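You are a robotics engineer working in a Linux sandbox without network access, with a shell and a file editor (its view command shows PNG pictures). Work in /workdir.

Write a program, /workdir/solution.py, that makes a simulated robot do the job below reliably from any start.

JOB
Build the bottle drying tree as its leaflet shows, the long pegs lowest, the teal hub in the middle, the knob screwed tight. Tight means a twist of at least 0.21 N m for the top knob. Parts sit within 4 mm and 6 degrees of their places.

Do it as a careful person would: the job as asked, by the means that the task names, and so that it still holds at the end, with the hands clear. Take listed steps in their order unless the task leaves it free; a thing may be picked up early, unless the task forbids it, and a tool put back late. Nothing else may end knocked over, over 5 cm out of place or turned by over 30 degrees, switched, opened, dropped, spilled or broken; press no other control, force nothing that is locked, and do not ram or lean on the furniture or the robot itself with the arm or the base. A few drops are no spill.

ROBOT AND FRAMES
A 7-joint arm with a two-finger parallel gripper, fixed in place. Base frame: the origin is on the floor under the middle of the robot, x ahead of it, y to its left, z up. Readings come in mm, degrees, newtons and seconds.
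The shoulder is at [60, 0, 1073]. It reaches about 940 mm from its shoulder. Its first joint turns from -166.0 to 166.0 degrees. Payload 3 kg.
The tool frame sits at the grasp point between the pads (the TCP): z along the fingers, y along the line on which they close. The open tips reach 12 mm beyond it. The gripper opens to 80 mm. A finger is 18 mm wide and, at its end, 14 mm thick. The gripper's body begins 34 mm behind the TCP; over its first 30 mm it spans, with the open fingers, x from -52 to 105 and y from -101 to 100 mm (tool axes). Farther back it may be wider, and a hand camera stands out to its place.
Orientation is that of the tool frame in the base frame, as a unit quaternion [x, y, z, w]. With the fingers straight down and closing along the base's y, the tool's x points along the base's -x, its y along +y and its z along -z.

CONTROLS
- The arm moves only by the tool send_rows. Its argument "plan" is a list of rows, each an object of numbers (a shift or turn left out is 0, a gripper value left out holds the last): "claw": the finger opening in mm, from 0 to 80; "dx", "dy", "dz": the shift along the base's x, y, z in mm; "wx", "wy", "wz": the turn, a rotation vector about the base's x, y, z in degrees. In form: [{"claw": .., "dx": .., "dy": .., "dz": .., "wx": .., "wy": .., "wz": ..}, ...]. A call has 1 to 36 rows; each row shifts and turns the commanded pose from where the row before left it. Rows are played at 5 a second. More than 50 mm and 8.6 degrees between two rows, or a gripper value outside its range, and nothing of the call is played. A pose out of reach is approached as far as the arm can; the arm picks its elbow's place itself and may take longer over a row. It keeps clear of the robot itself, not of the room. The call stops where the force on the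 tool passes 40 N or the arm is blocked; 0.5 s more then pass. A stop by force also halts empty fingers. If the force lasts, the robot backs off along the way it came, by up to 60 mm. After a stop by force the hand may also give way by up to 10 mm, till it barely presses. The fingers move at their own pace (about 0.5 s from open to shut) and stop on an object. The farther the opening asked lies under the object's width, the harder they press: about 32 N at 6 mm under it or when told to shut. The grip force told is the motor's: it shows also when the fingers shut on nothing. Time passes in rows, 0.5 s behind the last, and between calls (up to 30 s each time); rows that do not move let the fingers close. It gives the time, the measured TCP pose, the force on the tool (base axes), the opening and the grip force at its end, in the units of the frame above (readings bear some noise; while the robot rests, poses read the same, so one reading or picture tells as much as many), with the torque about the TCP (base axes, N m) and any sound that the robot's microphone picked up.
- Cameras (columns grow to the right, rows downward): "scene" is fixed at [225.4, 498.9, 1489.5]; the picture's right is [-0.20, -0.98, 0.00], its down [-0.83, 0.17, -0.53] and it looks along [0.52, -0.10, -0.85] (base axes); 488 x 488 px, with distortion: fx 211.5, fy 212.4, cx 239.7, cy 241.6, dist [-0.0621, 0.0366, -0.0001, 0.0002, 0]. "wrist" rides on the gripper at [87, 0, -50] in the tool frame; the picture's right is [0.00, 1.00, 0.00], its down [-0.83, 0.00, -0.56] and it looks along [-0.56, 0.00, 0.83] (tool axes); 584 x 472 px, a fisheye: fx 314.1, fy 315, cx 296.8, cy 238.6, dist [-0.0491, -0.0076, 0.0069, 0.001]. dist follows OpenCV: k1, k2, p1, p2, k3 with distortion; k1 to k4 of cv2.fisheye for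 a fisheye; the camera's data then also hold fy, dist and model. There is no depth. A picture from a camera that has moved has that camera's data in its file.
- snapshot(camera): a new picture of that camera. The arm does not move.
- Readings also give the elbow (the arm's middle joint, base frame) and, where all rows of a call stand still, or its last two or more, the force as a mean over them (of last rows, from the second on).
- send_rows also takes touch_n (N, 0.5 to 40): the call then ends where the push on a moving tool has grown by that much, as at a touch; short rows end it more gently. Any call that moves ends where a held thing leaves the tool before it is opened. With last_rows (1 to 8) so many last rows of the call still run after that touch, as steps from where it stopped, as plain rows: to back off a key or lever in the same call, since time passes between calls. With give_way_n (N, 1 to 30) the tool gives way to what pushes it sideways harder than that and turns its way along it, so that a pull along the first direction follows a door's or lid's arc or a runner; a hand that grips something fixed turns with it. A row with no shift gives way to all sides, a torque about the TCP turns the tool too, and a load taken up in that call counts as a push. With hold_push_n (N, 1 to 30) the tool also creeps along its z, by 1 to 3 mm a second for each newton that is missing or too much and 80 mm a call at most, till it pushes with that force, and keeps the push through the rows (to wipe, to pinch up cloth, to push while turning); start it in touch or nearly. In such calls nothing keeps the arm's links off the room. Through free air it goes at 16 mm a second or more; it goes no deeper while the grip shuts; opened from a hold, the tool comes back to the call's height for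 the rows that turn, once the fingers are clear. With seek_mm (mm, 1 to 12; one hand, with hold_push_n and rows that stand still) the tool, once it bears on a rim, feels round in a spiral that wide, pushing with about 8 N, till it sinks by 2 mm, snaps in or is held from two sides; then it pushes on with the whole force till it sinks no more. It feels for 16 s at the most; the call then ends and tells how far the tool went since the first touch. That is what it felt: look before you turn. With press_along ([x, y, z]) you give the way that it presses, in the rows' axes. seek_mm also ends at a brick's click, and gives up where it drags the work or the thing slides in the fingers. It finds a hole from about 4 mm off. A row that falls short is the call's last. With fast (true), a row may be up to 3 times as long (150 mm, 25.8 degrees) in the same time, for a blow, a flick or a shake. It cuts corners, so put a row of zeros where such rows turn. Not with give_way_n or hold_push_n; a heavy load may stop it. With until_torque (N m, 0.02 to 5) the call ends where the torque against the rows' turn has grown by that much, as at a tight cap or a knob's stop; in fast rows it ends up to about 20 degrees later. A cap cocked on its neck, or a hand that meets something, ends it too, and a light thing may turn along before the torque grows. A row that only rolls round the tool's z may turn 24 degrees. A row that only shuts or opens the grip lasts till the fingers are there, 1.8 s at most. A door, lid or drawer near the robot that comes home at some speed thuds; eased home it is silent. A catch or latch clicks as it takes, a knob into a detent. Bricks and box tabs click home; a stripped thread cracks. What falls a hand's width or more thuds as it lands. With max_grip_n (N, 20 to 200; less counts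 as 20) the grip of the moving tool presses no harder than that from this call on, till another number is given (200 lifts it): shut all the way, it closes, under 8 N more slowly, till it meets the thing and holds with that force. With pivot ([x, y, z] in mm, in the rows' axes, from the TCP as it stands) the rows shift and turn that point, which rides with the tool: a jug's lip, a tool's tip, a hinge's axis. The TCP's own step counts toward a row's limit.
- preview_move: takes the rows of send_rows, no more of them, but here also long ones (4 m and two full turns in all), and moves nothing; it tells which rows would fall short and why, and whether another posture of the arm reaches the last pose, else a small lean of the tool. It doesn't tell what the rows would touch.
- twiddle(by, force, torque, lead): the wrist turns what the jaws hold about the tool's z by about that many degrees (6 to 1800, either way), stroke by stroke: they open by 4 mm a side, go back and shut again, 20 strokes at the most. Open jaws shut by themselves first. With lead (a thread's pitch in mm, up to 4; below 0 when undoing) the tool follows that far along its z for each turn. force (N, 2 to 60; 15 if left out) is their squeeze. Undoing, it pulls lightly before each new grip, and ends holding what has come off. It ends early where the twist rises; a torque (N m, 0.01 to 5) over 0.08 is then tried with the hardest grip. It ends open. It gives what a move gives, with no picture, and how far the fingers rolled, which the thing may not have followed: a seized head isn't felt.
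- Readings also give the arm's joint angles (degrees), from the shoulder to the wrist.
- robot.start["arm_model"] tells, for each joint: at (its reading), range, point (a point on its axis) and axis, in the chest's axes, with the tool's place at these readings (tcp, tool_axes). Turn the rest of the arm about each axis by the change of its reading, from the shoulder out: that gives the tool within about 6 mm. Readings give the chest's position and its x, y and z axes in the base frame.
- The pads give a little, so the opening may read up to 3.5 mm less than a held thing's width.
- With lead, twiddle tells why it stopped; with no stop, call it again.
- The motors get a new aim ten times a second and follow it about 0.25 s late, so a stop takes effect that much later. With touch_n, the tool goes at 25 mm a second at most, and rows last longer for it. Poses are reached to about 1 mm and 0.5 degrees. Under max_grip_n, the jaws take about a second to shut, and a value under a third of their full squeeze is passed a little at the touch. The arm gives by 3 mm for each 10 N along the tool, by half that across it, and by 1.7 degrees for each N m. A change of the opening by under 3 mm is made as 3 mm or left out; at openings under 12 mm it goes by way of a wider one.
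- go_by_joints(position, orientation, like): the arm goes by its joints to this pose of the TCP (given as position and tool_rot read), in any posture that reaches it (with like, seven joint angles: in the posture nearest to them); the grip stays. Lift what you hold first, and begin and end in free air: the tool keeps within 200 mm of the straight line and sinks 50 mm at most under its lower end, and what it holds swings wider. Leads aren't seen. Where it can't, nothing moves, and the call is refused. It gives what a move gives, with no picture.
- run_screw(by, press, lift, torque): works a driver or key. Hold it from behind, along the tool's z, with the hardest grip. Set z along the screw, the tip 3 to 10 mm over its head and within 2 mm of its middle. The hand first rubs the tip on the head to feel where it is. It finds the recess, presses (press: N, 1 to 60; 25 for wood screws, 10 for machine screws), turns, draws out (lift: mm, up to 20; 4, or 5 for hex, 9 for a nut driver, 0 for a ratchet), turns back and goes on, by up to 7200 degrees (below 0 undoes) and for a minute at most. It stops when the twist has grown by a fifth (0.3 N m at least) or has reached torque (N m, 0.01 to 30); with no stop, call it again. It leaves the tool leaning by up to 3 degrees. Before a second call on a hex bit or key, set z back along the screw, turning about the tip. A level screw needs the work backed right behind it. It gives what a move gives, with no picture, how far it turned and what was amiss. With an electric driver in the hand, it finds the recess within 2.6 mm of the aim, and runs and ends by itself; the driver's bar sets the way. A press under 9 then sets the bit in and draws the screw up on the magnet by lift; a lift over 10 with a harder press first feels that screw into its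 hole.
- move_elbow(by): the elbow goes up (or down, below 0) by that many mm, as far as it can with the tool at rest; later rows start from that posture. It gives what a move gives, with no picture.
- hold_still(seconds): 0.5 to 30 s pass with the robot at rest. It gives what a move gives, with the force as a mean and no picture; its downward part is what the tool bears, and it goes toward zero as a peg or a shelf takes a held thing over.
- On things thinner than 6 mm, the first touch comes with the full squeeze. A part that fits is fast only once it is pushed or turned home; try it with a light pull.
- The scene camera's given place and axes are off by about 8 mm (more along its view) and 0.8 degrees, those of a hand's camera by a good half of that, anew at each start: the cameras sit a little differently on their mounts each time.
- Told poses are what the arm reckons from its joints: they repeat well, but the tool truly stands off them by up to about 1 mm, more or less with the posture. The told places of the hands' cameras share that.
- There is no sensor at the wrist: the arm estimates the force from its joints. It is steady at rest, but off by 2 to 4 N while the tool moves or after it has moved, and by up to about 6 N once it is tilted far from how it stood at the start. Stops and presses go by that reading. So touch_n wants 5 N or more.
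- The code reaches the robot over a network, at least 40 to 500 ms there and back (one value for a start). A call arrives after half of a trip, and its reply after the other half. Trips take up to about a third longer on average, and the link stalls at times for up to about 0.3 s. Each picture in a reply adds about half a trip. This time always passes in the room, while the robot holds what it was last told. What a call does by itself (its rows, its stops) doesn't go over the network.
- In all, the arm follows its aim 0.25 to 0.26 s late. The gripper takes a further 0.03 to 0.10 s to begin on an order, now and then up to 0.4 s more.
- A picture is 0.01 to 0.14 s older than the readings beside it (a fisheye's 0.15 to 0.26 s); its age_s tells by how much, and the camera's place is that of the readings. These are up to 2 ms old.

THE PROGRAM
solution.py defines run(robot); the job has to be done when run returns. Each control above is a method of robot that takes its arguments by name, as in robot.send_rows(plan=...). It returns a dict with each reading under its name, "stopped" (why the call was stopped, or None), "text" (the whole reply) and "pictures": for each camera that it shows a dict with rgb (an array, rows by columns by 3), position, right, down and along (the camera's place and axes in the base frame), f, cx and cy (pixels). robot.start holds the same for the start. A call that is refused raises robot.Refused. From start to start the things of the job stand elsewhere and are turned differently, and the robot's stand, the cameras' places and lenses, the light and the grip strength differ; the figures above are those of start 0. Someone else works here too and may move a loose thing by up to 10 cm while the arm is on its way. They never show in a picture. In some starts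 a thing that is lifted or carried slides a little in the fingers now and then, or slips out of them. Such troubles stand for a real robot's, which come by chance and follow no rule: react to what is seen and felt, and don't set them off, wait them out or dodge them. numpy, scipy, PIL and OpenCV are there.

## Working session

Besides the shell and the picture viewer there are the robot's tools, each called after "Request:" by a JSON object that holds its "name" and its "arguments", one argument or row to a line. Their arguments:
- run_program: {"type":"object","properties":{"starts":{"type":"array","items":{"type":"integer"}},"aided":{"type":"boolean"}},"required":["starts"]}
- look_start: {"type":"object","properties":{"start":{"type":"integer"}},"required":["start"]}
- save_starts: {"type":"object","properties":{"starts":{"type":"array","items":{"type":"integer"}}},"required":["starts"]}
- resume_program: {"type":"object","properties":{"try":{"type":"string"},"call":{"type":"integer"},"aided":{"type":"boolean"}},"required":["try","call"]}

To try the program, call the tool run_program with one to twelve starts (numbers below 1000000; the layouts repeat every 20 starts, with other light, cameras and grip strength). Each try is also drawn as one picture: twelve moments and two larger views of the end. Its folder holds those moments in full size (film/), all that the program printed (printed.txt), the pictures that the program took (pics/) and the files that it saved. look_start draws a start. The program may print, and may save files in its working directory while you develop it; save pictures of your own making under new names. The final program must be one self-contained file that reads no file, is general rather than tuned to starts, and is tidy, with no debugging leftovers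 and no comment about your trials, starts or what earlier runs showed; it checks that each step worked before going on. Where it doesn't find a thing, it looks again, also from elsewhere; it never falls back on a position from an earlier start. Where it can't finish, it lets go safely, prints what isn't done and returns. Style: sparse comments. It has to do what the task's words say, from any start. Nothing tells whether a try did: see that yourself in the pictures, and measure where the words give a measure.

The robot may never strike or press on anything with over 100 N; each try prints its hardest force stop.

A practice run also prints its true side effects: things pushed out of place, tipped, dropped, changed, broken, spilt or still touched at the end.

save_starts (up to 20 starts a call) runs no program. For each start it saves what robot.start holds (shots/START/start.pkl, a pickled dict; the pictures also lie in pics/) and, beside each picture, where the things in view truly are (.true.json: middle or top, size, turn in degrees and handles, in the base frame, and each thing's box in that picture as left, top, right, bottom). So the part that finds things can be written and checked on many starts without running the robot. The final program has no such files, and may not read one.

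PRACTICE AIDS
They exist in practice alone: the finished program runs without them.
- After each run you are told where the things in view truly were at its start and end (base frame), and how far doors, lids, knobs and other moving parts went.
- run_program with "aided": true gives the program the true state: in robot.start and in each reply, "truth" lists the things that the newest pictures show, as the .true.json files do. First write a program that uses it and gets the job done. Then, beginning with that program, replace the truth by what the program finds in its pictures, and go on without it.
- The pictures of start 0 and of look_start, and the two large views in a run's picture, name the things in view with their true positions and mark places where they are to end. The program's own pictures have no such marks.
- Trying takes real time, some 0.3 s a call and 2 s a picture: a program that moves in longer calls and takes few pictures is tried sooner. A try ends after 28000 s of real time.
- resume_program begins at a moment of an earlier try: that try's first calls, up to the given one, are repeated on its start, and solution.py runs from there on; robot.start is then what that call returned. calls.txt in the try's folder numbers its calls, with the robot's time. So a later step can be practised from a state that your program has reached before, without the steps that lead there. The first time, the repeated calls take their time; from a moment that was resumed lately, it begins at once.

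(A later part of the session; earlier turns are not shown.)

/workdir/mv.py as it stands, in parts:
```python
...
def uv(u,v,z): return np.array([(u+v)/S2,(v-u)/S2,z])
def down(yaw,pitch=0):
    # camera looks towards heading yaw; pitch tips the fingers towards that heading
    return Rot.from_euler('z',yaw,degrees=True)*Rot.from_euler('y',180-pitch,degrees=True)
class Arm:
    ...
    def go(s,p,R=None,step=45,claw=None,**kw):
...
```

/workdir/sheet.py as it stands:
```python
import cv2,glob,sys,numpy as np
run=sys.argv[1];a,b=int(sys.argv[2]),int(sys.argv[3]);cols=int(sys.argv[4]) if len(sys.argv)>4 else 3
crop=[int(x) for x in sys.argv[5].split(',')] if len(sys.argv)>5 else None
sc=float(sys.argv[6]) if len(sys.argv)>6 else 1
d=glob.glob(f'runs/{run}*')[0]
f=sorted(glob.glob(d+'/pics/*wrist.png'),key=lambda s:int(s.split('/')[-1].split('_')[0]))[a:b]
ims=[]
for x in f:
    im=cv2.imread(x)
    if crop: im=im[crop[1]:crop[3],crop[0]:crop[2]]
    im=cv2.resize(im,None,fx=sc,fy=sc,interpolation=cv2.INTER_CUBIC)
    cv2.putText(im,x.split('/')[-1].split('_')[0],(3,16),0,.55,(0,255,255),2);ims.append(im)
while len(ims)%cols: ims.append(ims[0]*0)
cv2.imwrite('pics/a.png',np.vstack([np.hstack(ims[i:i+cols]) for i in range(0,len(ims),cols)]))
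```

Request:
{"name": "run_program", "arguments": {
  "starts": [3]
}}

```text
start 3: the program ran to its end; ended at 47 s after 35 calls; force stops 0; side effects: dt peg1 is still touched; picture: runs/007_start3/film.png
truly, at the start (base frame, mm): long peg middle [187.0, 569.0, 824.0], turned -45.0 degrees; long peg middle [219.0, 537.0, 824.0], turned -45.0 degrees; long peg middle [219.0, 601.0, 824.0], turned -45.0 degrees; long peg middle [251.0, 569.0, 824.0], turned -45.0 degrees; peg hub middle [346.0, 537.0, 788.0], turned -45.0 degrees; short peg middle [548.0, 138.0, 807.0], turned -45.0 degrees; short peg middle [580.0, 106.0, 807.0], turned -45.0 degrees; short peg middle [580.0, 170.0, 807.0], turned -45.0 degrees; short peg middle [612.0, 138.0, 807.0], turned -45.0 degrees; peg hub middle [306.0, 333.0, 788.0], turned -138.0 degrees; short peg middle [612.0, 202.0, 807.0], turned -45.0 degrees; short peg middle [643.0, 170.0, 807.0], turned -45.0 degrees; short peg middle [643.0, 233.0, 807.0], turned -45.0 degrees; short peg middle [675.0, 202.0, 807.0], turned -45.0 degrees; peg hub middle [244.0, 421.0, 788.0], turned -45.0 degrees; top knob middle [576.0, 293.0, 773.0], turned -45.0 degrees
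truly, at the end (base frame, mm): long peg middle [187.0, 569.0, 824.0], turned -45.0 degrees; long peg middle [219.0, 537.0, 865.0], turned -49.0 degrees; long peg middle [219.0, 601.0, 824.0], turned -45.0 degrees; peg hub middle [346.0, 537.0, 788.0], turned -45.0 degrees; short peg middle [548.0, 138.0, 807.0], turned -45.0 degrees; short peg middle [580.0, 106.0, 807.0], turned -45.0 degrees; short peg middle [580.0, 170.0, 807.0], turned -45.0 degrees; short peg middle [612.0, 138.0, 807.0], turned -45.0 degrees; peg hub middle [306.0, 333.0, 788.0], turned -138.0 degrees; short peg middle [612.0, 202.0, 807.0], turned -45.0 degrees; short peg middle [643.0, 170.0, 807.0], turned -45.0 degrees; short peg middle [643.0, 233.0, 807.0], turned -45.0 degrees; short peg middle [675.0, 202.0, 807.0], turned -45.0 degrees; peg hub middle [456.0, 399.0, 810.0], turned -45.0 degrees; top knob middle [576.0, 293.0, 773.0], turned -45.0 degrees; drip dish middle [456.0, 400.0, 857.0], turned -45.0 degrees
6.4] [-0.9, -0.3, 1.1] [-0.03, -0.16, -0.18] 36.1 34.4 [] {}
go [455.3 398.8 967. ] -> [455.2, 398.8, 967.7] [43.8, 9.5, 1.5, 122.6, -0.5, 48.0, -44.3] [-0.4, -1.4, 1.5] 21.2
    None [455.2, 398.8, 967.7] [-0.4, -1.4, 1.5] [0.15, -0.25, 0.02] 36.1 35.3 [] {}
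go [455.3 398.8 952. ] -> [455.4, 398.5, 952.1] [43.5, 10.8, 1.7, 123.5, 0.0, 45.5, -44.8] [-1.1, -0.9, 1.0] 23.0
    None [455.4, 398.5, 952.1] [-1.1, -0.9, 1.0] [-0.08, -0.03, 0.0] 36.1 34.9 [] {}
go [455.3 398.8 937. ] -> [455.5, 399.2, 937.2] [43.7, 12.5, 1.6, 123.6, -0.9, 44.1, -44.0] [-0.2, -2.9, 1.6] 24.9
    None [455.5, 399.2, 937.2] [-0.2, -2.9, 1.6] [0.03, -0.08, 0.09] 36.1 35.2 [] {}
go [455.3 398.8 927. ] -> [455.4, 398.9, 926.7] [47.0, 13.3, -1.8, 124.3, 0.7, 42.2, -45.2] [-1.0, 0.0, 1.6] 26.3
    None [455.4, 398.9, 926.7] [-1.0, 0.0, 1.6] [-0.08, -0.28, 0.05] 36.1 34.7 [] {}
    None [455.3, 398.9, 926.7] [-1.9, 0.5, 2.0] [-0.08, -0.3, 0.04] 59.9 0.0 [] {}
    None [455.3, 398.9, 926.7] [-1.8, 0.6, 2.0] [-0.08, -0.3, 0.05] 59.9 0.1 [] {}
go [ 455.3  398.8 1022. ] -> [455.5, 399.8, 1021.0] [46.3, 5.4, -1.1, 119.6, 0.2, 54.9, -44.9] [-1.6, -0.3, -1.0] 31.4
go [455.3 319.3 967.9] -> [454.8, 318.9, 968.3] [41.4, -0.9, -3.9, 137.9, 12.9, 37.7, -62.6] [-2.2, 0.7, -0.2] 32.6
go [ 282.8  424.3 1050. ] -> [282.4, 425.2, 1049.5] [47.4, -10.4, 14.6, 133.4, 2.9, 56.8, 15.4] [-1.4, -0.4, 0.5] 34.9
go [218.7 536.  922. ] -> [219.1, 535.4, 922.8] [53.4, 14.2, 20.3, 124.8, -7.5, 42.1, 33.4] [-0.9, -1.5, -0.6] 37.3
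go [218.7 536.  870. ] -> [218.6, 535.8, 869.9] [57.2, 20.1, 16.1, 125.4, -9.7, 35.5, 34.9] [-1.2, 0.4, 1.6] 39.1
    None [218.6, 535.7, 869.8] [-1.1, 0.4, 1.8] [-0.06, -0.17, -0.11] 13.2 35.5 [] {}
go [218.7 536.  874. ] -> [218.7, 536.2, 874.1] [57.1, 19.8, 16.2, 125.3, -9.4, 36.1, 34.8] [-1.8, -1.1, 0.0] 41.4
    None [218.7, 536.2, 874.1] [-1.8, -1.1, 0.0] [0.07, -0.21, -0.24] 13.2 35.3 [] {}
go [218.7 536.  882. ] -> [218.2, 536.2, 881.9] [57.0, 18.8, 16.5, 125.3, -9.0, 37.0, 34.6] [0.8, -1.4, 1.6] 43.2
    None [218.2, 536.2, 881.9] [0.8, -1.4, 1.6] [0.12, -0.15, -0.15] 12.0 35.2 [] {}
go [218.7 536.  902. ] -> [219.1, 536.0, 901.7] [56.4, 16.4, 17.2, 125.1, -7.8, 39.4, 33.6] [-1.9, -1.2, -1.8] 45.0
    None [219.1, 536.0, 901.7] [-1.9, -1.2, -1.8] [-0.01, -0.34, -0.22] 12.0 35.3 [] {}
go [218.7 536.  922. ] -> [218.7, 536.2, 922.1] [55.9, 14.2, 17.8, 124.7, -6.6, 42.0, 32.8] [-1.3, -0.6, -1.5] 46.9
    None [218.7, 536.2, 922.1] [-1.3, -0.6, -1.5] [0.18, -0.17, -0.2] 12.0 35.0 [] {}
```

```bash
cd /workdir; grep -v "^go" runs/007*/printed.txt | cut -c1-250|head -14; python3 sheet.py 007 1 9 4 100,72,484,472 1.2
```

```text
    None [244.7, 419.5, 808.2] [-1.0, 0.3, 1.4] [-0.03, -0.12, 0.09] 59.9 0.0 [] {}
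    None [244.6, 419.5, 808.2] [-0.7, 0.2, 1.3] [-0.08, -0.14, 0.09] 36.1 35.5 [] {}
    None [243.3, 419.8, 1022.1] [-2.0, -0.3, -1.5] [-0.06, -0.08, -0.19] 36.1 35.1 [] {}
    None [455.3, 399.1, 987.3] [-1.7, -0.4, -0.6] [0.14, -0.34, -0.07] 36.1 35.1 [] {}
    None [455.2, 399.0, 976.4] [-0.9, -0.3, 1.1] [-0.03, -0.16, -0.18] 36.1 34.4 [] {}
    None [455.2, 398.8, 967.7] [-0.4, -1.4, 1.5] [0.15, -0.25, 0.02] 36.1 35.3 [] {}
    None [455.4, 398.5, 952.1] [-1.1, -0.9, 1.0] [-0.08, -0.03, 0.0] 36.1 34.9 [] {}
    None [455.5, 399.2, 937.2] [-0.2, -2.9, 1.6] [0.03, -0.08, 0.09] 36.1 35.2 [] {}
    None [455.4, 398.9, 926.7] [-1.0, 0.0, 1.6] [-0.08, -0.28, 0.05] 36.1 34.7 [] {}
    None [455.3, 398.9, 926.7] [-1.9, 0.5, 2.0] [-0.08, -0.3, 0.04] 59.9 0.0 [] {}
    None [455.3, 398.9, 926.7] [-1.8, 0.6, 2.0] [-0.08, -0.3, 0.05] 59.9 0.1 [] {}
    None [218.6, 535.7, 869.8] [-1.1, 0.4, 1.8] [-0.06, -0.17, -0.11] 13.2 35.5 [] {}
    None [218.7, 536.2, 874.1] [-1.8, -1.1, 0.0] [0.07, -0.21, -0.24] 13.2 35.3 [] {}
    None [218.2, 536.2, 881.9] [0.8, -1.4, 1.6] [0.12, -0.15, -0.15] 12.0 35.2 [] {}
```

View /workdir/pics/a.png

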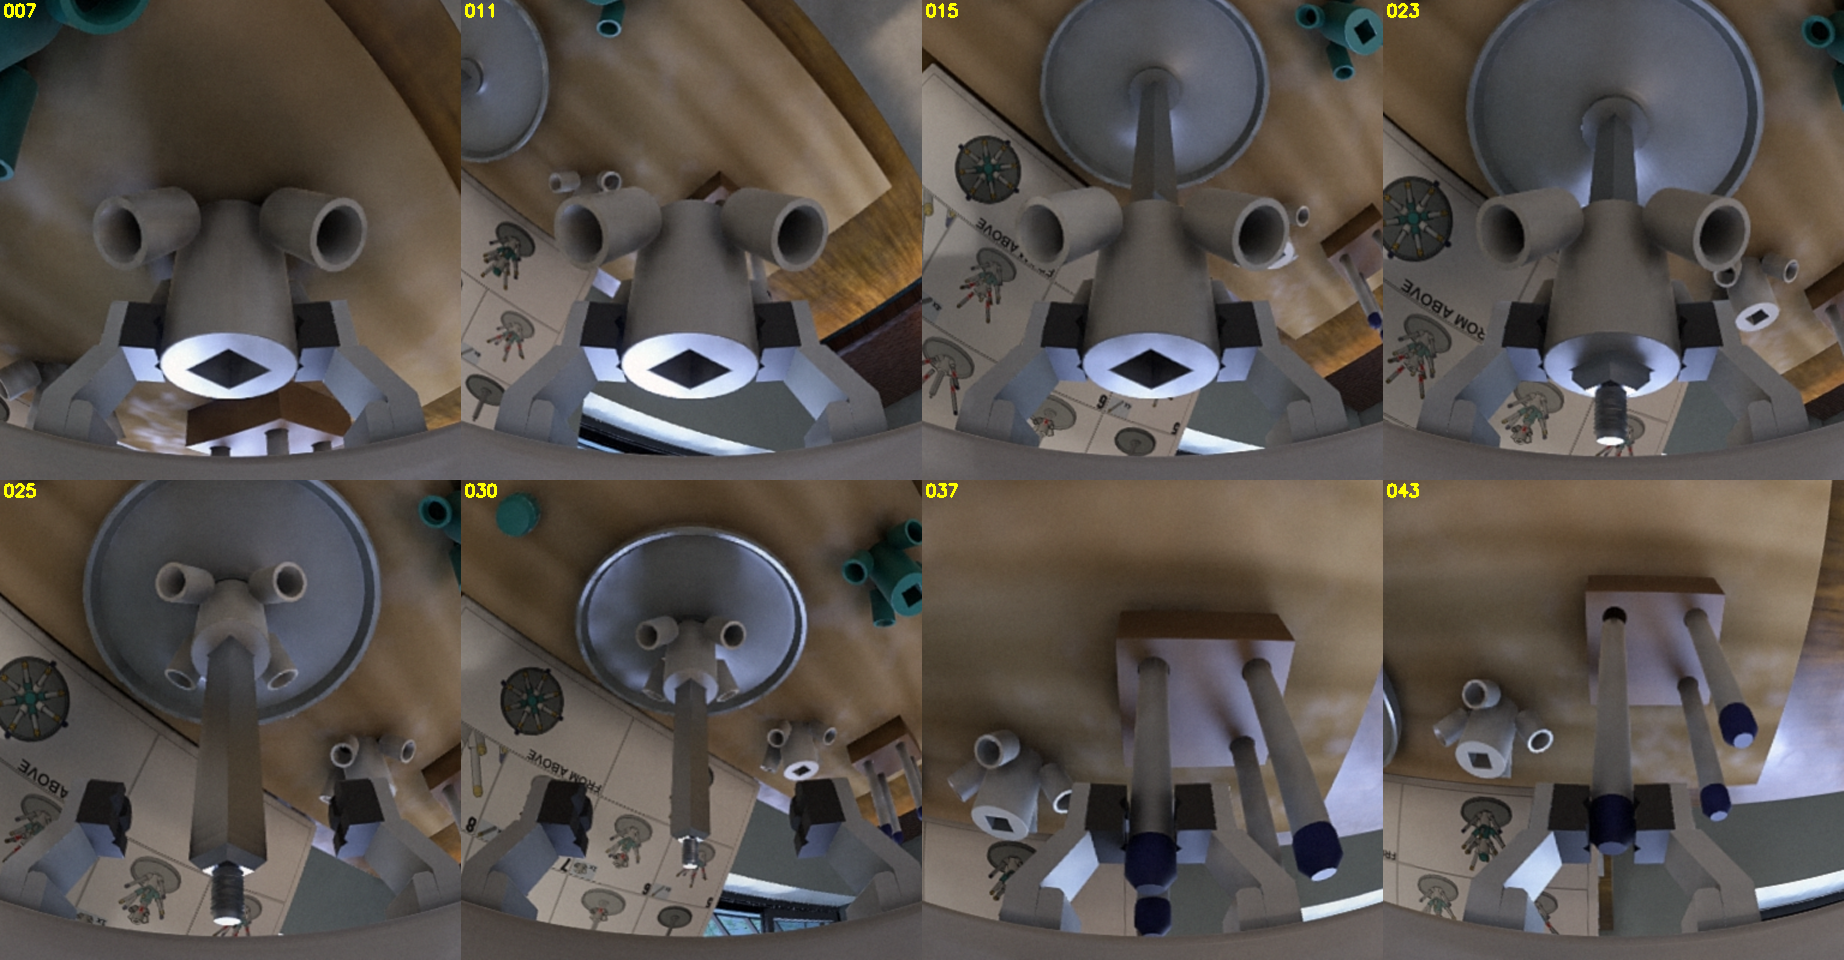

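```bash
cd /workdir; cat mv.py > solution.py; cat >> solution.py <<'E'
def show(r): print('   ',r['stopped'],r['position'],r['ft_force'],r['finger_gap'],r['grasp_force'],[l for l in r['text'].split('\n') if l.split(':')[0] not in r])
def tr(robot,g):
    T=robot.snapshot(camera='wrist')['truth'];T=T['things'] if isinstance(T,dict) else T
    t=min((t for t in T if t['name']=='long peg'),key=lambda t:np.hypot(*(t['centre'][:2]-g[:2])));print('      true',t['centre'],t['tilt'],t['yaw'])
def run(robot):
    a=Arm(robot)
    a.go(uv(-100,500,1050),down(45))
    for g,z,pitch in [((219,537),108,0),((187,569),100,0),((251,569),118,0),((219,601),100,-30),((219,537),100,30),((219,537),108,0)]:
        g=np.r_[g,762.]+[-.3,-1,0];print('=====',z,pitch)
        a.go(g+[0,0,160],down(45,pitch),claw=30)
        a.go(g+[0,0,z],step=10)
        a.last=robot.send_rows(plan=[{'claw':0}]);show(a.last);tr(robot,g)
        for dz in (4,12,40,80):
            show(a.go(g+[0,0,z+dz],down(45,pitch),step=10));tr(robot,g)
        show(a.go(g+[0,0,z+30],down(45,pitch),step=20))
        show(a.go(g+[0,0,z-12],down(45,pitch),step=4,touch_n=6));tr(robot,g)
        a.last=robot.send_rows(plan=[{'claw':30}])
        a.go(g+[0,0,160])
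E
```

```text
(no output)
```

Request:
{"name": "run_program", "arguments": {
  "starts": [3],
  "aided": true
}}

```text
start 3: the program ran to its end; ended at 98 s after 103 calls; force stops 0; side effects: none; picture: runs/008_start3/film.png
truly, at the start (base frame, mm): long peg middle [187.0, 569.0, 824.0], turned -45.0 degrees; long peg middle [219.0, 537.0, 824.0], turned -45.0 degrees; long peg middle [219.0, 601.0, 824.0], turned -45.0 degrees; long peg middle [251.0, 569.0, 824.0], turned -45.0 degrees; peg hub middle [346.0, 537.0, 788.0], turned -45.0 degrees; short peg middle [548.0, 138.0, 807.0], turned -45.0 degrees; short peg middle [580.0, 106.0, 807.0], turned -45.0 degrees; short peg middle [580.0, 170.0, 807.0], turned -45.0 degrees; short peg middle [612.0, 138.0, 807.0], turned -45.0 degrees; peg hub middle [306.0, 333.0, 788.0], turned -138.0 degrees; short peg middle [612.0, 202.0, 807.0], turned -45.0 degrees; short peg middle [643.0, 170.0, 807.0], turned -45.0 degrees; short peg middle [643.0, 233.0, 807.0], turned -45.0 degrees; short peg middle [675.0, 202.0, 807.0], turned -45.0 degrees; peg hub middle [244.0, 421.0, 788.0], turned -45.0 degrees; top knob middle [576.0, 293.0, 773.0], turned -45.0 degrees
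truly, at the end (base frame, mm): long peg middle [188.0, 569.0, 824.0], turned -45.0 degrees; long peg middle [219.0, 537.0, 824.0], turned -45.0 degrees; long peg middle [280.0, 662.0, 768.0], turned -8.0 degrees; long peg middle [251.0, 569.0, 824.0], turned -45.0 degrees; peg hub middle [346.0, 537.0, 788.0], turned -45.0 degrees; short peg middle [548.0, 138.0, 807.0], turned -45.0 degrees; short peg middle [580.0, 106.0, 807.0], turned -45.0 degrees; short peg middle [580.0, 170.0, 807.0], turned -45.0 degrees; short peg middle [612.0, 138.0, 807.0], turned -45.0 degrees; peg hub middle [306.0, 333.0, 788.0], turned -138.0 degrees; short peg middle [612.0, 202.0, 807.0], turned -45.0 degrees; short peg middle [643.0, 170.0, 807.0], turned -45.0 degrees; short peg middle [643.0, 233.0, 807.0], turned -45.0 degrees; short peg middle [675.0, 202.0, 807.0], turned -45.0 degrees; peg hub middle [244.0, 421.0, 788.0], turned -45.0 degrees; top knob middle [576.0, 293.0, 773.0], turned -45.0 degrees
.7 536.  850. ] -> [219.1, 536.4, 861.4] [76.8, 19.5, -8.0, 131.4, -79.2, 9.5, 101.5] [0.1, 0.3, 1.7] 78.8
    stopped in row 10: the force on the tool changed by as much as was asked; the commanded pose now lies on the row's line, as far along as the tool got [219.1, 536.4, 861.4] [0.1, 0.3, 1.7] 12.0 35.0 []
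      true [219.0, 538.0, 825.0] 0 -45.0
go [218.7 536.  922. ] -> [218.0, 535.4, 922.2] [73.1, 10.1, -2.9, 136.1, -61.8, 13.3, 83.6] [-1.1, -0.6, -0.6] 81.3
===== 108 0
go [218.7 536.  922. ] -> [218.3, 536.3, 921.0] [59.8, 14.1, 13.9, 124.6, -5.3, 41.9, 32.2] [-0.7, 0.3, -2.1] 82.9
go [218.7 536.  870. ] -> [219.5, 536.6, 871.0] [60.4, 19.9, 12.9, 125.2, -8.0, 35.6, 34.1] [-2.0, -1.7, -0.2] 84.8
    None [219.5, 536.5, 871.0] [-2.0, -1.6, -0.2] 13.2 34.7 []
      true [219.0, 538.0, 825.0] 0 -45.0
go [218.7 536.  874. ] -> [218.5, 536.4, 873.1] [60.5, 19.6, 12.9, 125.3, -8.0, 35.8, 34.3] [-0.4, 0.8, -1.1] 86.9
    None [218.5, 536.4, 873.1] [-0.4, 0.8, -1.1] 13.2 34.5 []
      true [219.0, 537.0, 827.0] 0 -45.0
go [218.7 536.  882. ] -> [218.7, 536.4, 882.7] [59.8, 18.5, 13.6, 125.2, -6.6, 37.2, 33.0] [-1.5, 0.3, -2.3] 87.9
    None [218.7, 536.4, 882.7] [-1.5, 0.3, -2.3] 13.2 34.8 []
      true [219.0, 537.0, 836.0] 0 -45.0
go [218.7 536.  910. ] -> [218.7, 535.1, 909.8] [59.1, 15.2, 14.4, 125.1, -5.3, 40.5, 32.0] [-1.1, -0.1, -1.0] 89.4
    None [218.7, 535.1, 909.8] [-1.1, -0.1, -1.0] 13.2 35.2 []
      true [219.0, 536.0, 864.0] 0 -45.0
go [218.7 536.  950. ] -> [218.7, 536.0, 949.7] [58.7, 11.0, 15.1, 124.2, -4.0, 44.9, 31.4] [-2.4, 0.8, -0.9] 91.2
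    None [218.7, 536.0, 949.7] [-2.4, 0.8, -0.9] 13.2 35.1 []
      true [219.0, 538.0, 904.0] 1 -45.0
go [218.7 536.  900. ] -> [218.6, 536.6, 899.8] [59.1, 16.4, 14.5, 125.3, -6.5, 38.8, 33.1] [-1.4, -0.2, 1.2] 92.7
    None [218.6, 536.6, 899.8] [-1.4, -0.2, 1.2] 13.2 35.0 []
STOP stopped in row 10: the force on the tool changed by as much as was asked; the commanded pose now lies on the row's line, as far along as the tool got
go [218.7 536.  858. ] -> [218.8, 535.5, 870.7] [59.5, 19.8, 13.8, 125.6, -8.1, 35.2, 34.2] [-0.8, 0.7, 1.9] 95.3
    stopped in row 10: the force on the tool changed by as much as was asked; the commanded pose now lies on the row's line, as far along as the tool got [218.8, 535.5, 870.7] [-0.8, 0.7, 1.9] 13.2 34.6 []
      true [219.0, 537.0, 825.0] 0 -45.0
go [218.7 536.  922. ] -> [218.6, 535.4, 921.9] [58.4, 13.9, 15.3, 124.9, -5.6, 41.7, 32.5] [-0.7, -1.9, -0.7] 97.6
```

```bash
cd /workdir; grep -v "^go" runs/008*/printed.txt | cut -c1-170 | tr '\n' '@' | sed 's/@      true/ true/g' | tr '@' '\n'
```

```text
===== 108 0
    None [218.9, 535.9, 870.2] [-0.7, 0.6, 1.3] 13.2 34.8 [] true [219.0, 537.0, 825.0] 0 -45.0
    None [218.9, 535.8, 873.3] [-1.8, 0.8, -1.1] 13.2 35.1 [] true [219.0, 537.0, 828.0] 0 -46.0
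    None [218.4, 536.5, 882.8] [-0.6, -0.2, -2.3] 13.2 34.9 [] true [219.0, 538.0, 837.0] 0 -45.0
    None [218.5, 535.8, 910.2] [-0.6, 0.6, -1.1] 13.2 34.5 [] true [219.0, 537.0, 864.0] 0 -46.0
    None [218.9, 536.7, 949.5] [-0.5, -0.5, -0.4] 13.2 35.1 [] true [220.0, 538.0, 904.0] 1 -45.0
    None [218.3, 535.9, 900.1] [0.1, 0.2, 0.2] 13.2 34.9 []
STOP stopped in row 10: the force on the tool changed by as much as was asked; the commanded pose now lies on the row's line, as far along as the tool got
    stopped in row 10: the force on the tool changed by as much as was asked; the commanded pose now lies on the row's line, as far along as the tool got [218.0, 535.8, 8 true [219.0, 537.0, 825.0] 0 -45.0
===== 100 0
    None [186.7, 567.4, 861.6] [-1.2, -0.8, 0.7] 12.0 35.3 [] true [187.0, 569.0, 824.0] 0 -45.0
    None [187.0, 568.3, 866.0] [-0.6, -0.9, -0.9] 12.0 34.6 [] true [187.0, 570.0, 829.0] 0 -45.0
    None [186.4, 567.5, 874.1] [0.3, 0.8, -0.7] 12.0 34.6 [] true [187.0, 570.0, 837.0] 0 -45.0
    None [186.9, 568.1, 902.4] [-1.7, 0.0, -2.5] 12.0 35.1 [] true [188.0, 570.0, 865.0] 0 -45.0
    None [186.5, 568.3, 941.5] [-2.2, 1.2, -1.2] 12.0 35.0 [] true [187.0, 570.0, 904.0] 0 -45.0
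    None [186.2, 568.0, 892.1] [-1.4, -0.1, 1.9] 12.0 35.0 []
STOP stopped in row 10: the force on the tool changed by as much as was asked; the commanded pose now lies on the row's line, as far along as the tool got
    stopped in row 10: the force on the tool changed by as much as was asked; the commanded pose now lies on the row's line, as far along as the tool got [186.8, 568.3, 8 true [188.0, 570.0, 825.0] 0 -45.0
===== 118 0
    None [250.5, 567.9, 880.1] [0.1, -0.5, 1.5] 11.8 34.7 [] true [251.0, 569.0, 824.0] 0 -45.0
    None [250.7, 567.6, 883.9] [-2.4, 1.5, -0.8] 11.8 34.7 [] true [251.0, 569.0, 829.0] 0 -45.0
    None [250.5, 568.2, 892.3] [0.7, 0.8, -2.7] 11.8 34.8 [] true [251.0, 569.0, 837.0] 0 -45.0
    None [250.8, 568.1, 919.7] [-1.9, -0.4, -0.3] 11.8 35.4 [] true [251.0, 569.0, 864.0] 0 -45.0
    None [251.0, 568.2, 960.0] [-0.4, 0.1, -0.2] 11.8 34.8 [] true [252.0, 569.0, 905.0] 0 -45.0
    None [250.6, 568.1, 910.2] [-0.9, 0.0, 1.3] 11.8 35.5 []
STOP stopped in row 10: the force on the tool changed by as much as was asked; the commanded pose now lies on the row's line, as far along as the tool got
    stopped in row 10: the force on the tool changed by as much as was asked; the commanded pose now lies on the row's line, as far along as the tool got [251.4, 568.3, 8 true [251.0, 569.0, 825.0] 1 -45.0
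===== 100 -30
    None [219.5, 599.7, 861.6] [-0.8, 0.9, 2.8] 12.0 35.1 [] true [220.0, 601.0, 825.0] 1 -45.0
    None [218.4, 599.6, 865.8] [-1.8, -0.1, -1.3] 12.0 35.3 [] true [219.0, 600.0, 829.0] 0 -45.0
    None [218.4, 599.5, 873.8] [-1.4, 0.6, 0.2] 12.0 35.3 [] true [219.0, 601.0, 837.0] 1 -45.0
    None [218.7, 600.3, 902.6] [-1.9, 1.6, -1.5] 12.0 35.4 [] true [220.0, 600.0, 860.0] 1 -48.0
    None [218.8, 600.4, 941.5] [0.0, 2.4, -1.0] 12.0 35.3 [] true [219.0, 600.0, 899.0] 1 -48.0
    None [219.2, 600.1, 894.8] [-1.6, -0.9, 8.4] 12.0 35.1 []
STOP stopped in row 2: the force on the tool changed by as much as was asked; the commanded pose now lies on the row's line, as far along as the tool got
    stopped in row 2: the force on the tool changed by as much as was asked; the commanded pose now lies on the row's line, as far along as the tool got [218.9, 600.4, 89 true [220.0, 600.0, 852.0] 1 -48.0
===== 100 30
    None [218.7, 536.0, 861.4] [-0.8, -1.4, 1.6] 12.0 34.8 [] true [219.0, 537.0, 825.0] 0 -45.0
    None [219.0, 535.8, 866.2] [-3.0, -0.4, 0.4] 12.0 35.4 [] true [219.0, 537.0, 829.0] 0 -45.0
    None [218.8, 535.6, 873.8] [-1.2, 0.1, -1.9] 12.0 35.3 [] true [219.0, 537.0, 837.0] 0 -46.0
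    None [218.7, 535.5, 902.3] [-1.0, -0.9, -1.0] 12.0 35.2 [] true [219.0, 537.0, 866.0] 0 -45.0
    None [218.8, 536.3, 941.4] [-1.6, -1.3, -0.6] 12.0 34.5 [] true [219.0, 538.0, 905.0] 0 -46.0
    None [218.7, 536.5, 892.3] [-0.6, -1.9, 3.3] 12.0 35.0 []
STOP stopped in row 10: the force on the tool changed by as much as was asked; the commanded pose now lies on the row's line, as far along as the tool got
    stopped in row 10: the force on the tool changed by as much as was asked; the commanded pose now lies on the row's line, as far along as the tool got [219.1, 536.4, 8 true [219.0, 538.0, 825.0] 0 -45.0
===== 108 0
    None [219.5, 536.5, 871.0] [-2.0, -1.6, -0.2] 13.2 34.7 [] true [219.0, 538.0, 825.0] 0 -45.0
    None [218.5, 536.4, 873.1] [-0.4, 0.8, -1.1] 13.2 34.5 [] true [219.0, 537.0, 827.0] 0 -45.0
    None [218.7, 536.4, 882.7] [-1.5, 0.3, -2.3] 13.2 34.8 [] true [219.0, 537.0, 836.0] 0 -45.0
    None [218.7, 535.1, 909.8] [-1.1, -0.1, -1.0] 13.2 35.2 [] true [219.0, 536.0, 864.0] 0 -45.0
    None [218.7, 536.0, 949.7] [-2.4, 0.8, -0.9] 13.2 35.1 [] true [219.0, 538.0, 904.0] 1 -45.0
    None [218.6, 536.6, 899.8] [-1.4, -0.2, 1.2] 13.2 35.0 []
STOP stopped in row 10: the force on the tool changed by as much as was asked; the commanded pose now lies on the row's line, as far along as the tool got
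    stopped in row 10: the force on the tool changed by as much as was asked; the commanded pose now lies on the row's line, as far along as the tool got [218.8, 535.5, 8 true [219.0, 537.0, 825.0] 0 -45.0
```

```bash
cd /workdir
cat runs/007*/calls.txt | sed -n 18,26p | tr '\n' ';'
cat mv.py > solution.py; cat >> solution.py <<'E'
def show(r): print('   ',(r['stopped'] or '')[:60],r['position'],r['ft_force'],r['finger_gap'],r['grasp_force'],[l for l in r['text'].split('\n') if l.split(':')[0] not in r and not l.startswith('stopped')])
def tr(robot,g):
    T=robot.snapshot(camera='wrist')['truth'];T=T['things'] if isinstance(T,dict) else T
    t=min((t for t in T if t['name']=='long peg'),key=lambda t:np.hypot(*(t['centre'][:2]-g[:2])));print('      true',t)
    return t
def run(robot):
    a=Arm(robot);a.last=robot.hold_still(seconds=.5)
    P=np.array([455.3,398.8,784])
    a.go(P+[0,0,240])
    a.go(uv(-100,500,1020),down(45))
    for g,az in [((219,537),225),((187,569),135)]:
        g=np.r_[g,762.]+[-.3,-1,0]
        a.go(g+[0,0,160],down(45),claw=30)
        a.go(g+[0,0,100],step=10)
        a.last=robot.send_rows(plan=[{'claw':0}]);show(a.last)
        a.go(g+[0,0,240],step=20);t=tr(robot,g);L=a.last['position'][2]-(t['centre'][2]-62.5);print('L',L)
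        e=np.array([np.cos(np.radians(az)),np.sin(np.radians(az)),0]);ax=e*np.sin(np.radians(35))+[0,0,np.cos(np.radians(35))];m=P+e*39.25+[0,0,31]
        R=Rot.from_rotvec(np.cross([0,0,1],e)*np.radians(35))*down(45)
        a.go(m+ax*(L+60),R);a.go(m+ax*(L+8),R,step=10);tr(robot,P)
        for d,tn in ((2,6),(-3,6),(-8,6),(-13,6),(-18,6),(-23,6),(-30,6),(-30,12),(-32,25)):
            r=a.go(m+ax*(L+d),R,step=1.5,touch_n=tn);r2=robot.hold_still(seconds=.5);print('   depth',d,round((m-r['position'])@ax+L,1),'F',round(np.array(r2['ft_force'])@ax,1));show(r)
        tr(robot,P)
        for d in (-20,-14):
            r=a.go(m+ax*(L+d),R,step=1.5);r2=robot.hold_still(seconds=.5);print('   depth',d,round((m-r['position'])@ax+L,1),'F',round(np.array(r2['ft_force'])@ax,1));show(r)
        tr(robot,P)
        a.last=robot.send_rows(plan=[{'claw':30}]);show(a.last);tr(robot,P)
        a.go(m+ax*(L+60),R);tr(robot,P)
        a.go(uv(-100,500,1020),down(45))
    print(robot.preview_move(plan=[{'dx':-230,'dy':70,'dz':100}])['text'])
    print(robot.preview_move(plan=[{'dx':500,'dy':70,'dz':100},{'wz':-170}]))
    a.go([250,450,1100],down(100));a.go([230,470,1150],down(170,60));robot.snapshot(camera='wrist')
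    a.go([230,470,1150],down(200,80));robot.snapshot(camera='wrist')
E
```

```text
18 26.3 s send_rows;19 26.5 s snapshot;20 27.6 s send_rows;21 27.7 s snapshot;22 29.4 s hold_still;23 31.4 s send_rows;24 32.6 s send_rows;25 33.0 s snapshot;26 34.9 s send_rows;
```

Request:
{"name": "resume_program", "arguments": {
  "try": "007_start3",
  "call": 22,
  "aided": true
}}

```text
start 3: the program ran to its end; ended at 143 s after 84 calls; force stops 1, the hardest at 57 N; side effects: dt peg1 on the floor; picture: runs/009_start3/film.png
truly, at the start (base frame, mm): long peg middle [187.0, 569.0, 824.0], turned -45.0 degrees; long peg middle [219.0, 537.0, 824.0], turned -45.0 degrees; long peg middle [219.0, 601.0, 824.0], turned -45.0 degrees; long peg middle [251.0, 569.0, 824.0], turned -45.0 degrees; peg hub middle [346.0, 537.0, 788.0], turned -45.0 degrees; short peg middle [548.0, 138.0, 807.0], turned -45.0 degrees; short peg middle [580.0, 106.0, 807.0], turned -45.0 degrees; short peg middle [580.0, 170.0, 807.0], turned -45.0 degrees; short peg middle [612.0, 138.0, 807.0], turned -45.0 degrees; peg hub middle [306.0, 333.0, 788.0], turned -138.0 degrees; short peg middle [612.0, 202.0, 807.0], turned -45.0 degrees; short peg middle [643.0, 170.0, 807.0], turned -45.0 degrees; short peg middle [643.0, 233.0, 807.0], turned -45.0 degrees; short peg middle [675.0, 202.0, 807.0], turned -45.0 degrees; peg hub middle [244.0, 421.0, 788.0], turned -45.0 degrees; top knob middle [576.0, 293.0, 773.0], turned -45.0 degrees
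truly, at the end (base frame, mm): long peg middle [329.0, 423.0, 780.0], turned -62.0 degrees; long peg middle [219.0, 601.0, 824.0], turned -45.0 degrees; long peg middle [251.0, 569.0, 824.0], turned -45.0 degrees; peg hub middle [347.0, 537.0, 788.0], turned -46.0 degrees; short peg middle [548.0, 138.0, 807.0], turned -45.0 degrees; short peg middle [580.0, 106.0, 807.0], turned -45.0 degrees; short peg middle [580.0, 170.0, 807.0], turned -45.0 degrees; short peg middle [612.0, 138.0, 807.0], turned -45.0 degrees; peg hub middle [306.0, 333.0, 788.0], turned -138.0 degrees; short peg middle [612.0, 202.0, 807.0], turned -45.0 degrees; short peg middle [644.0, 170.0, 807.0], turned -45.0 degrees; short peg middle [644.0, 233.0, 807.0], turned -45.0 degrees; short peg middle [675.0, 202.0, 807.0], turned -45.0 degrees; peg hub middle [456.0, 400.0, 810.0], turned -42.0 degrees; drip dish middle [456.0, 400.0, 857.0], turned -45.0 degrees
': -62.0, 'tilt': 102, 'foot_top_z': [759.0, 802.0]}, {'name': 'long peg', 'centre': [-280.0, 73.0, 6.0], 'size': [13.0, 13.0, 125.0], 'yaw': -120.0, 'tilt': 90, 'foot_top_z': [-3.0, 16.0]}, {'name': 'long peg', 'centre': [219.0, 601.0, 824.0], 'size': [13.0, 13.0, 125.0], 'yaw': -45.0, 'tilt': 0, 'foot_top_z': [762.0, 887.0]}, {'name': 'long peg', 'centre': [251.0, 569.0, 824.0], 'size': [13.0, 13.0, 125.0], 'yaw': -45.0, 'tilt': 0, 'foot_top_z': [762.0, 887.0]}, {'name': 'peg hub', 'centre': [347.0, 537.0, 788.0], 'size': [94.0, 94.0, 52.0], 'yaw': -46.0, 'tilt': 0, 'foot_top_z': [762.0, 814.0]}, {'name': 'short peg', 'centre': [548.0, 138.0, 807.0], 'size': [13.0, 13.0, 90.0], 'yaw': -45.0, 'tilt': 0, 'foot_top_z': [762.0, 852.0]}, {'name': 'short peg', 'centre': [580.0, 106.0, 807.0], 'size': [13.0, 13.0, 90.0], 'yaw': -45.0, 'tilt':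 0, 'foot_top_z': [762.0, 852.0]}, {'name': 'short peg', 'centre': [580.0, 170.0, 807.0], 'size': [13.0, 13.0, 90.0], 'yaw': -45.0, 'tilt': 0, 'foot_top_z': [762.0, 852.0]}, {'name': 'short peg', 'centre': [612.0, 138.0, 807.0], 'size': [13.0, 13.0, 90.0], 'yaw': -45.0, 'tilt': 0, 'foot_top_z': [762.0, 852.0]}, {'name': 'peg hub', 'centre': [306.0, 333.0, 788.0], 'size': [73.0, 73.0, 52.0], 'yaw': -138.0, 'tilt': 0, 'foot_top_z': [762.0, 814.0]}, {'name': 'short peg', 'centre': [612.0, 202.0, 807.0], 'size': [13.0, 13.0, 90.0], 'yaw': -45.0, 'tilt': 0, 'foot_top_z': [762.0, 852.0]}, {'name': 'short peg', 'centre': [644.0, 170.0, 807.0], 'size': [13.0, 13.0, 90.0], 'yaw': -45.0, 'tilt': 0, 'foot_top_z': [762.0, 852.0]}, {'name': 'short peg', 'centre': [644.0, 233.0, 807.0], 'size': [13.0, 13.0, 90.0], 'yaw': -45.0, 'tilt': 0, 'foot_top_z': [762.0, 852.0]}, {'name': 'short peg', 'centre': [675.0, 202.0, 807.0], 'size': [13.0, 13.0, 90.0], 'yaw': -45.0, 'tilt': 0, 'foot_top_z': [762.0, 852.0]}, {'name': 'peg hub', 'centre': [456.0, 400.0, 810.0], 'size': [94.0, 94.0, 52.0], 'yaw': -42.0, 'tilt': 0, 'foot_top_z': [784.0, 836.0]}, {'name': 'top knob', 'centre': [576.0, 293.0, 773.0], 'size': [32.0, 30.0, 22.0], 'yaw': -45.0, 'tilt': 0, 'foot_top_z': [762.0, 784.0]}], 'pictures': {}}
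go [ 250  450 1100] -> [250.7, 450.7, 1099.9] [78.7, -11.5, -10.9, 126.9, -2.7, 64.3, -31.0] [-2.1, -0.3, -0.9] 138.0
go [ 230  470 1150] -> [229.8, 470.0, 1150.5] [85.0, 4.2, -35.7, 110.9, 51.6, 102.1, -127.5] [-2.3, -0.5, -0.2] 141.0
go [ 230  470 1150] -> [230.3, 469.3, 1149.4] [75.3, 30.8, -30.9, 82.9, 55.0, 142.9, -142.6] [-2.2, 1.3, 0.6] 142.9
```

```bash
cd /workdir; grep -v "^go\|^STOP" runs/009*/printed.txt | cut -c1-200 | tr '\n' '@' | sed 's/@    / /g' | tr '@' '\n' | cut -c1-330; python3 sheet.py 009 0 16 4 0,0,584,472 0.8; ls runs/009*/pics | head -3
```

```text
     [218.2, 535.8, 861.5] [-0.9, 1.3, 0.1] 12.0 35.1 []   true {'name': 'long peg', 'centre': [219.0, 537.0, 960.0], 'size': [13.0, 13.0, 125.0], 'yaw': -46.0, 'tilt': 0, 'foot_top_z': [897.0, 1022.0]}
L 105.29999999999995   true {'name': 'long peg', 'centre': [400.0, 345.0, 873.0], 'size': [13.0, 13.0, 125.0], 'yaw': -46.0, 'tilt': 35, 'foot_top_z': [818.0, 928.0]}
   depth 2 -2.4 F 1.0  [384.2, 326.9, 903.2] [-0.5, 0.6, 1.1] 11.8 34.5 []
   depth -3 0.5 F 1.8 stopped in row 4: the force on the tool changed by as much a [384.4, 329.2, 900.9] [-3.3, -1.2, 2.7] 11.8 34.9 []
   depth -8 7.8 F 2.2  [388.2, 330.8, 894.6] [-0.8, -1.7, 1.5] 11.8 34.9 []
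   depth -13 12.9 F 2.6  [390.5, 333.1, 890.7] [-2.4, -0.5, 1.2] 11.5 35.0 []
   depth -18 17.9 F 3.6  [392.0, 335.6, 886.5] [-2.8, -3.2, 1.4] 11.5 35.5 []
   depth -23 22.5 F 3.9  [394.4, 336.9, 882.8] [-3.1, -3.2, 1.7] 11.5 34.6 []
   depth -30 24.1 F 2.8 stopped in row 4: the force on the tool changed by as much a [394.9, 337.8, 881.5] [-2.4, -0.9, 0.4] 11.5 34.9 []
   depth -30 23.9 F 1.7 stopped in row 4: the force on the tool changed by as much a [394.3, 337.6, 881.3] [-0.1, -1.8, 0.2] 11.5 34.5 []
   depth -32 24.3 F 24.3  [394.6, 338.5, 881.5] [-11.9, -13.6, 16.9] 11.5 35.0 []   true {'name': 'long peg', 'centre': [412.0, 358.0, 847.0], 'size': [13.0, 13.0, 125.0], 'yaw': -46.0, 'tilt': 34, 'foot_top_z': [791.0, 902.0]}
   depth -20 24.6 F 13.5  [395.2, 338.1, 881.2] [-7.8, -8.5, 8.9] 11.5 35.0 []
   depth -14 17.1 F 1.1  [392.0, 335.7, 887.6] [-2.0, -1.8, -0.3] 11.5 35.2 []   true {'name': 'long peg', 'centre': [410.0, 356.0, 853.0], 'size': [13.0, 13.0, 125.0], 'yaw': -46.0, 'tilt': 35, 'foot_top_z': [798.0, 908.0]}  [391.9, 336.2, 887.3] [-1.5, -1.6, -1.6] 29.4 0.1 []   true {'name': 'long peg', 'centre': [406.0, 359.0
L 130.0   true {'name': 'long peg', 'centre': [398.0, 454.0, 874.0], 'size': [13.0, 13.0, 125.0], 'yaw': -59.0, 'tilt': 36, 'foot_top_z': [818.0, 929.0]}
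   depth 2 -1.9 F 1.8  [374.5, 480.3, 923.2] [-1.1, 2.2, 0.9] 11.8 34.9 []
   depth -3 0.7 F 4.9  [375.2, 478.9, 921.0] [-2.6, 3.6, 3.0] 11.8 34.8 []
   depth -8 1.0 F 0.2 stopped in row 4: the force on the tool changed by as much a [375.0, 478.6, 920.7] [-0.8, 2.1, 1.6] 11.8 35.3 []
   depth -13 1.1 F 1.5 stopped in row 4: the force on the tool changed by as much a [375.2, 478.8, 920.6] [0.4, 3.1, 0.9] 11.8 34.8 []
   depth -18 1.0 F 2.6 stopped in row 3: the force on the tool changed by as much a [374.7, 478.5, 920.6] [-0.1, 3.3, 1.6] 11.8 35.2 []
   depth -23 1.1 F 0.7 stopped in row 4: the force on the tool changed by as much a [374.8, 478.6, 920.5] [0.0, 3.9, -0.9] 11.8 34.9 []
   depth -30 1.1 F 1.2 stopped in row 4: the force on the tool changed by as much a [375.2, 478.6, 920.7] [-0.9, 3.0, 0.1] 11.8 34.7 []
   depth -30 1.1 F 3.3 stopped in row 7: the force on the tool changed by as much a [375.0, 479.1, 920.3] [-2.0, 2.3, 3.4] 11.8 35.3 []
   depth -32 2.9 F 1.6 stopped in row 13: the force on the tool changed by as much  [376.2, 480.6, 918.0] [-2.3, 1.7, 1.8] 11.8 35.0 []   true {'name': 'long peg', 'centre': [400.0, 450.0, 866.0], 'size': [13.0, 13.0, 125.0], 'yaw': -59.0, 'tilt': 37, 'foot_top_z': [811.0, 920.0]}
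   depth -20 3.3 F 27.8  [377.3, 481.5, 917.6] [-10.8, 14.4, 22.9] 11.8 35.2 []
   depth -14 14.7 F 30.6  [380.5, 473.4, 909.3] [-11.8, 16.4, 23.6] 12.3 35.3 []   true {'name': 'long peg', 'centre': [400.0, 448.0, 866.0], 'size': [13.0, 13.0, 125.0], 'yaw': -58.0, 'tilt': 36, 'foot_top_z': [811.0, 921.0]}  [380.6, 473.1, 908.8] [-0.9, 2.6, 0.5] 30.2 0.0 []   true {'name': 'long peg', 'centre': [397.0, 452.0
every row is in reach
{'stopped': None, 'text': 'would fall short: row 1, 2 (row 1: the arm is stretched; short by 125.0 mm and 0.0 degrees; no clear posture reaches the last pose from here)', 'would fall short': 'row 1, 2
038_wrist.json
038_wrist.png
042_wrist.json
```

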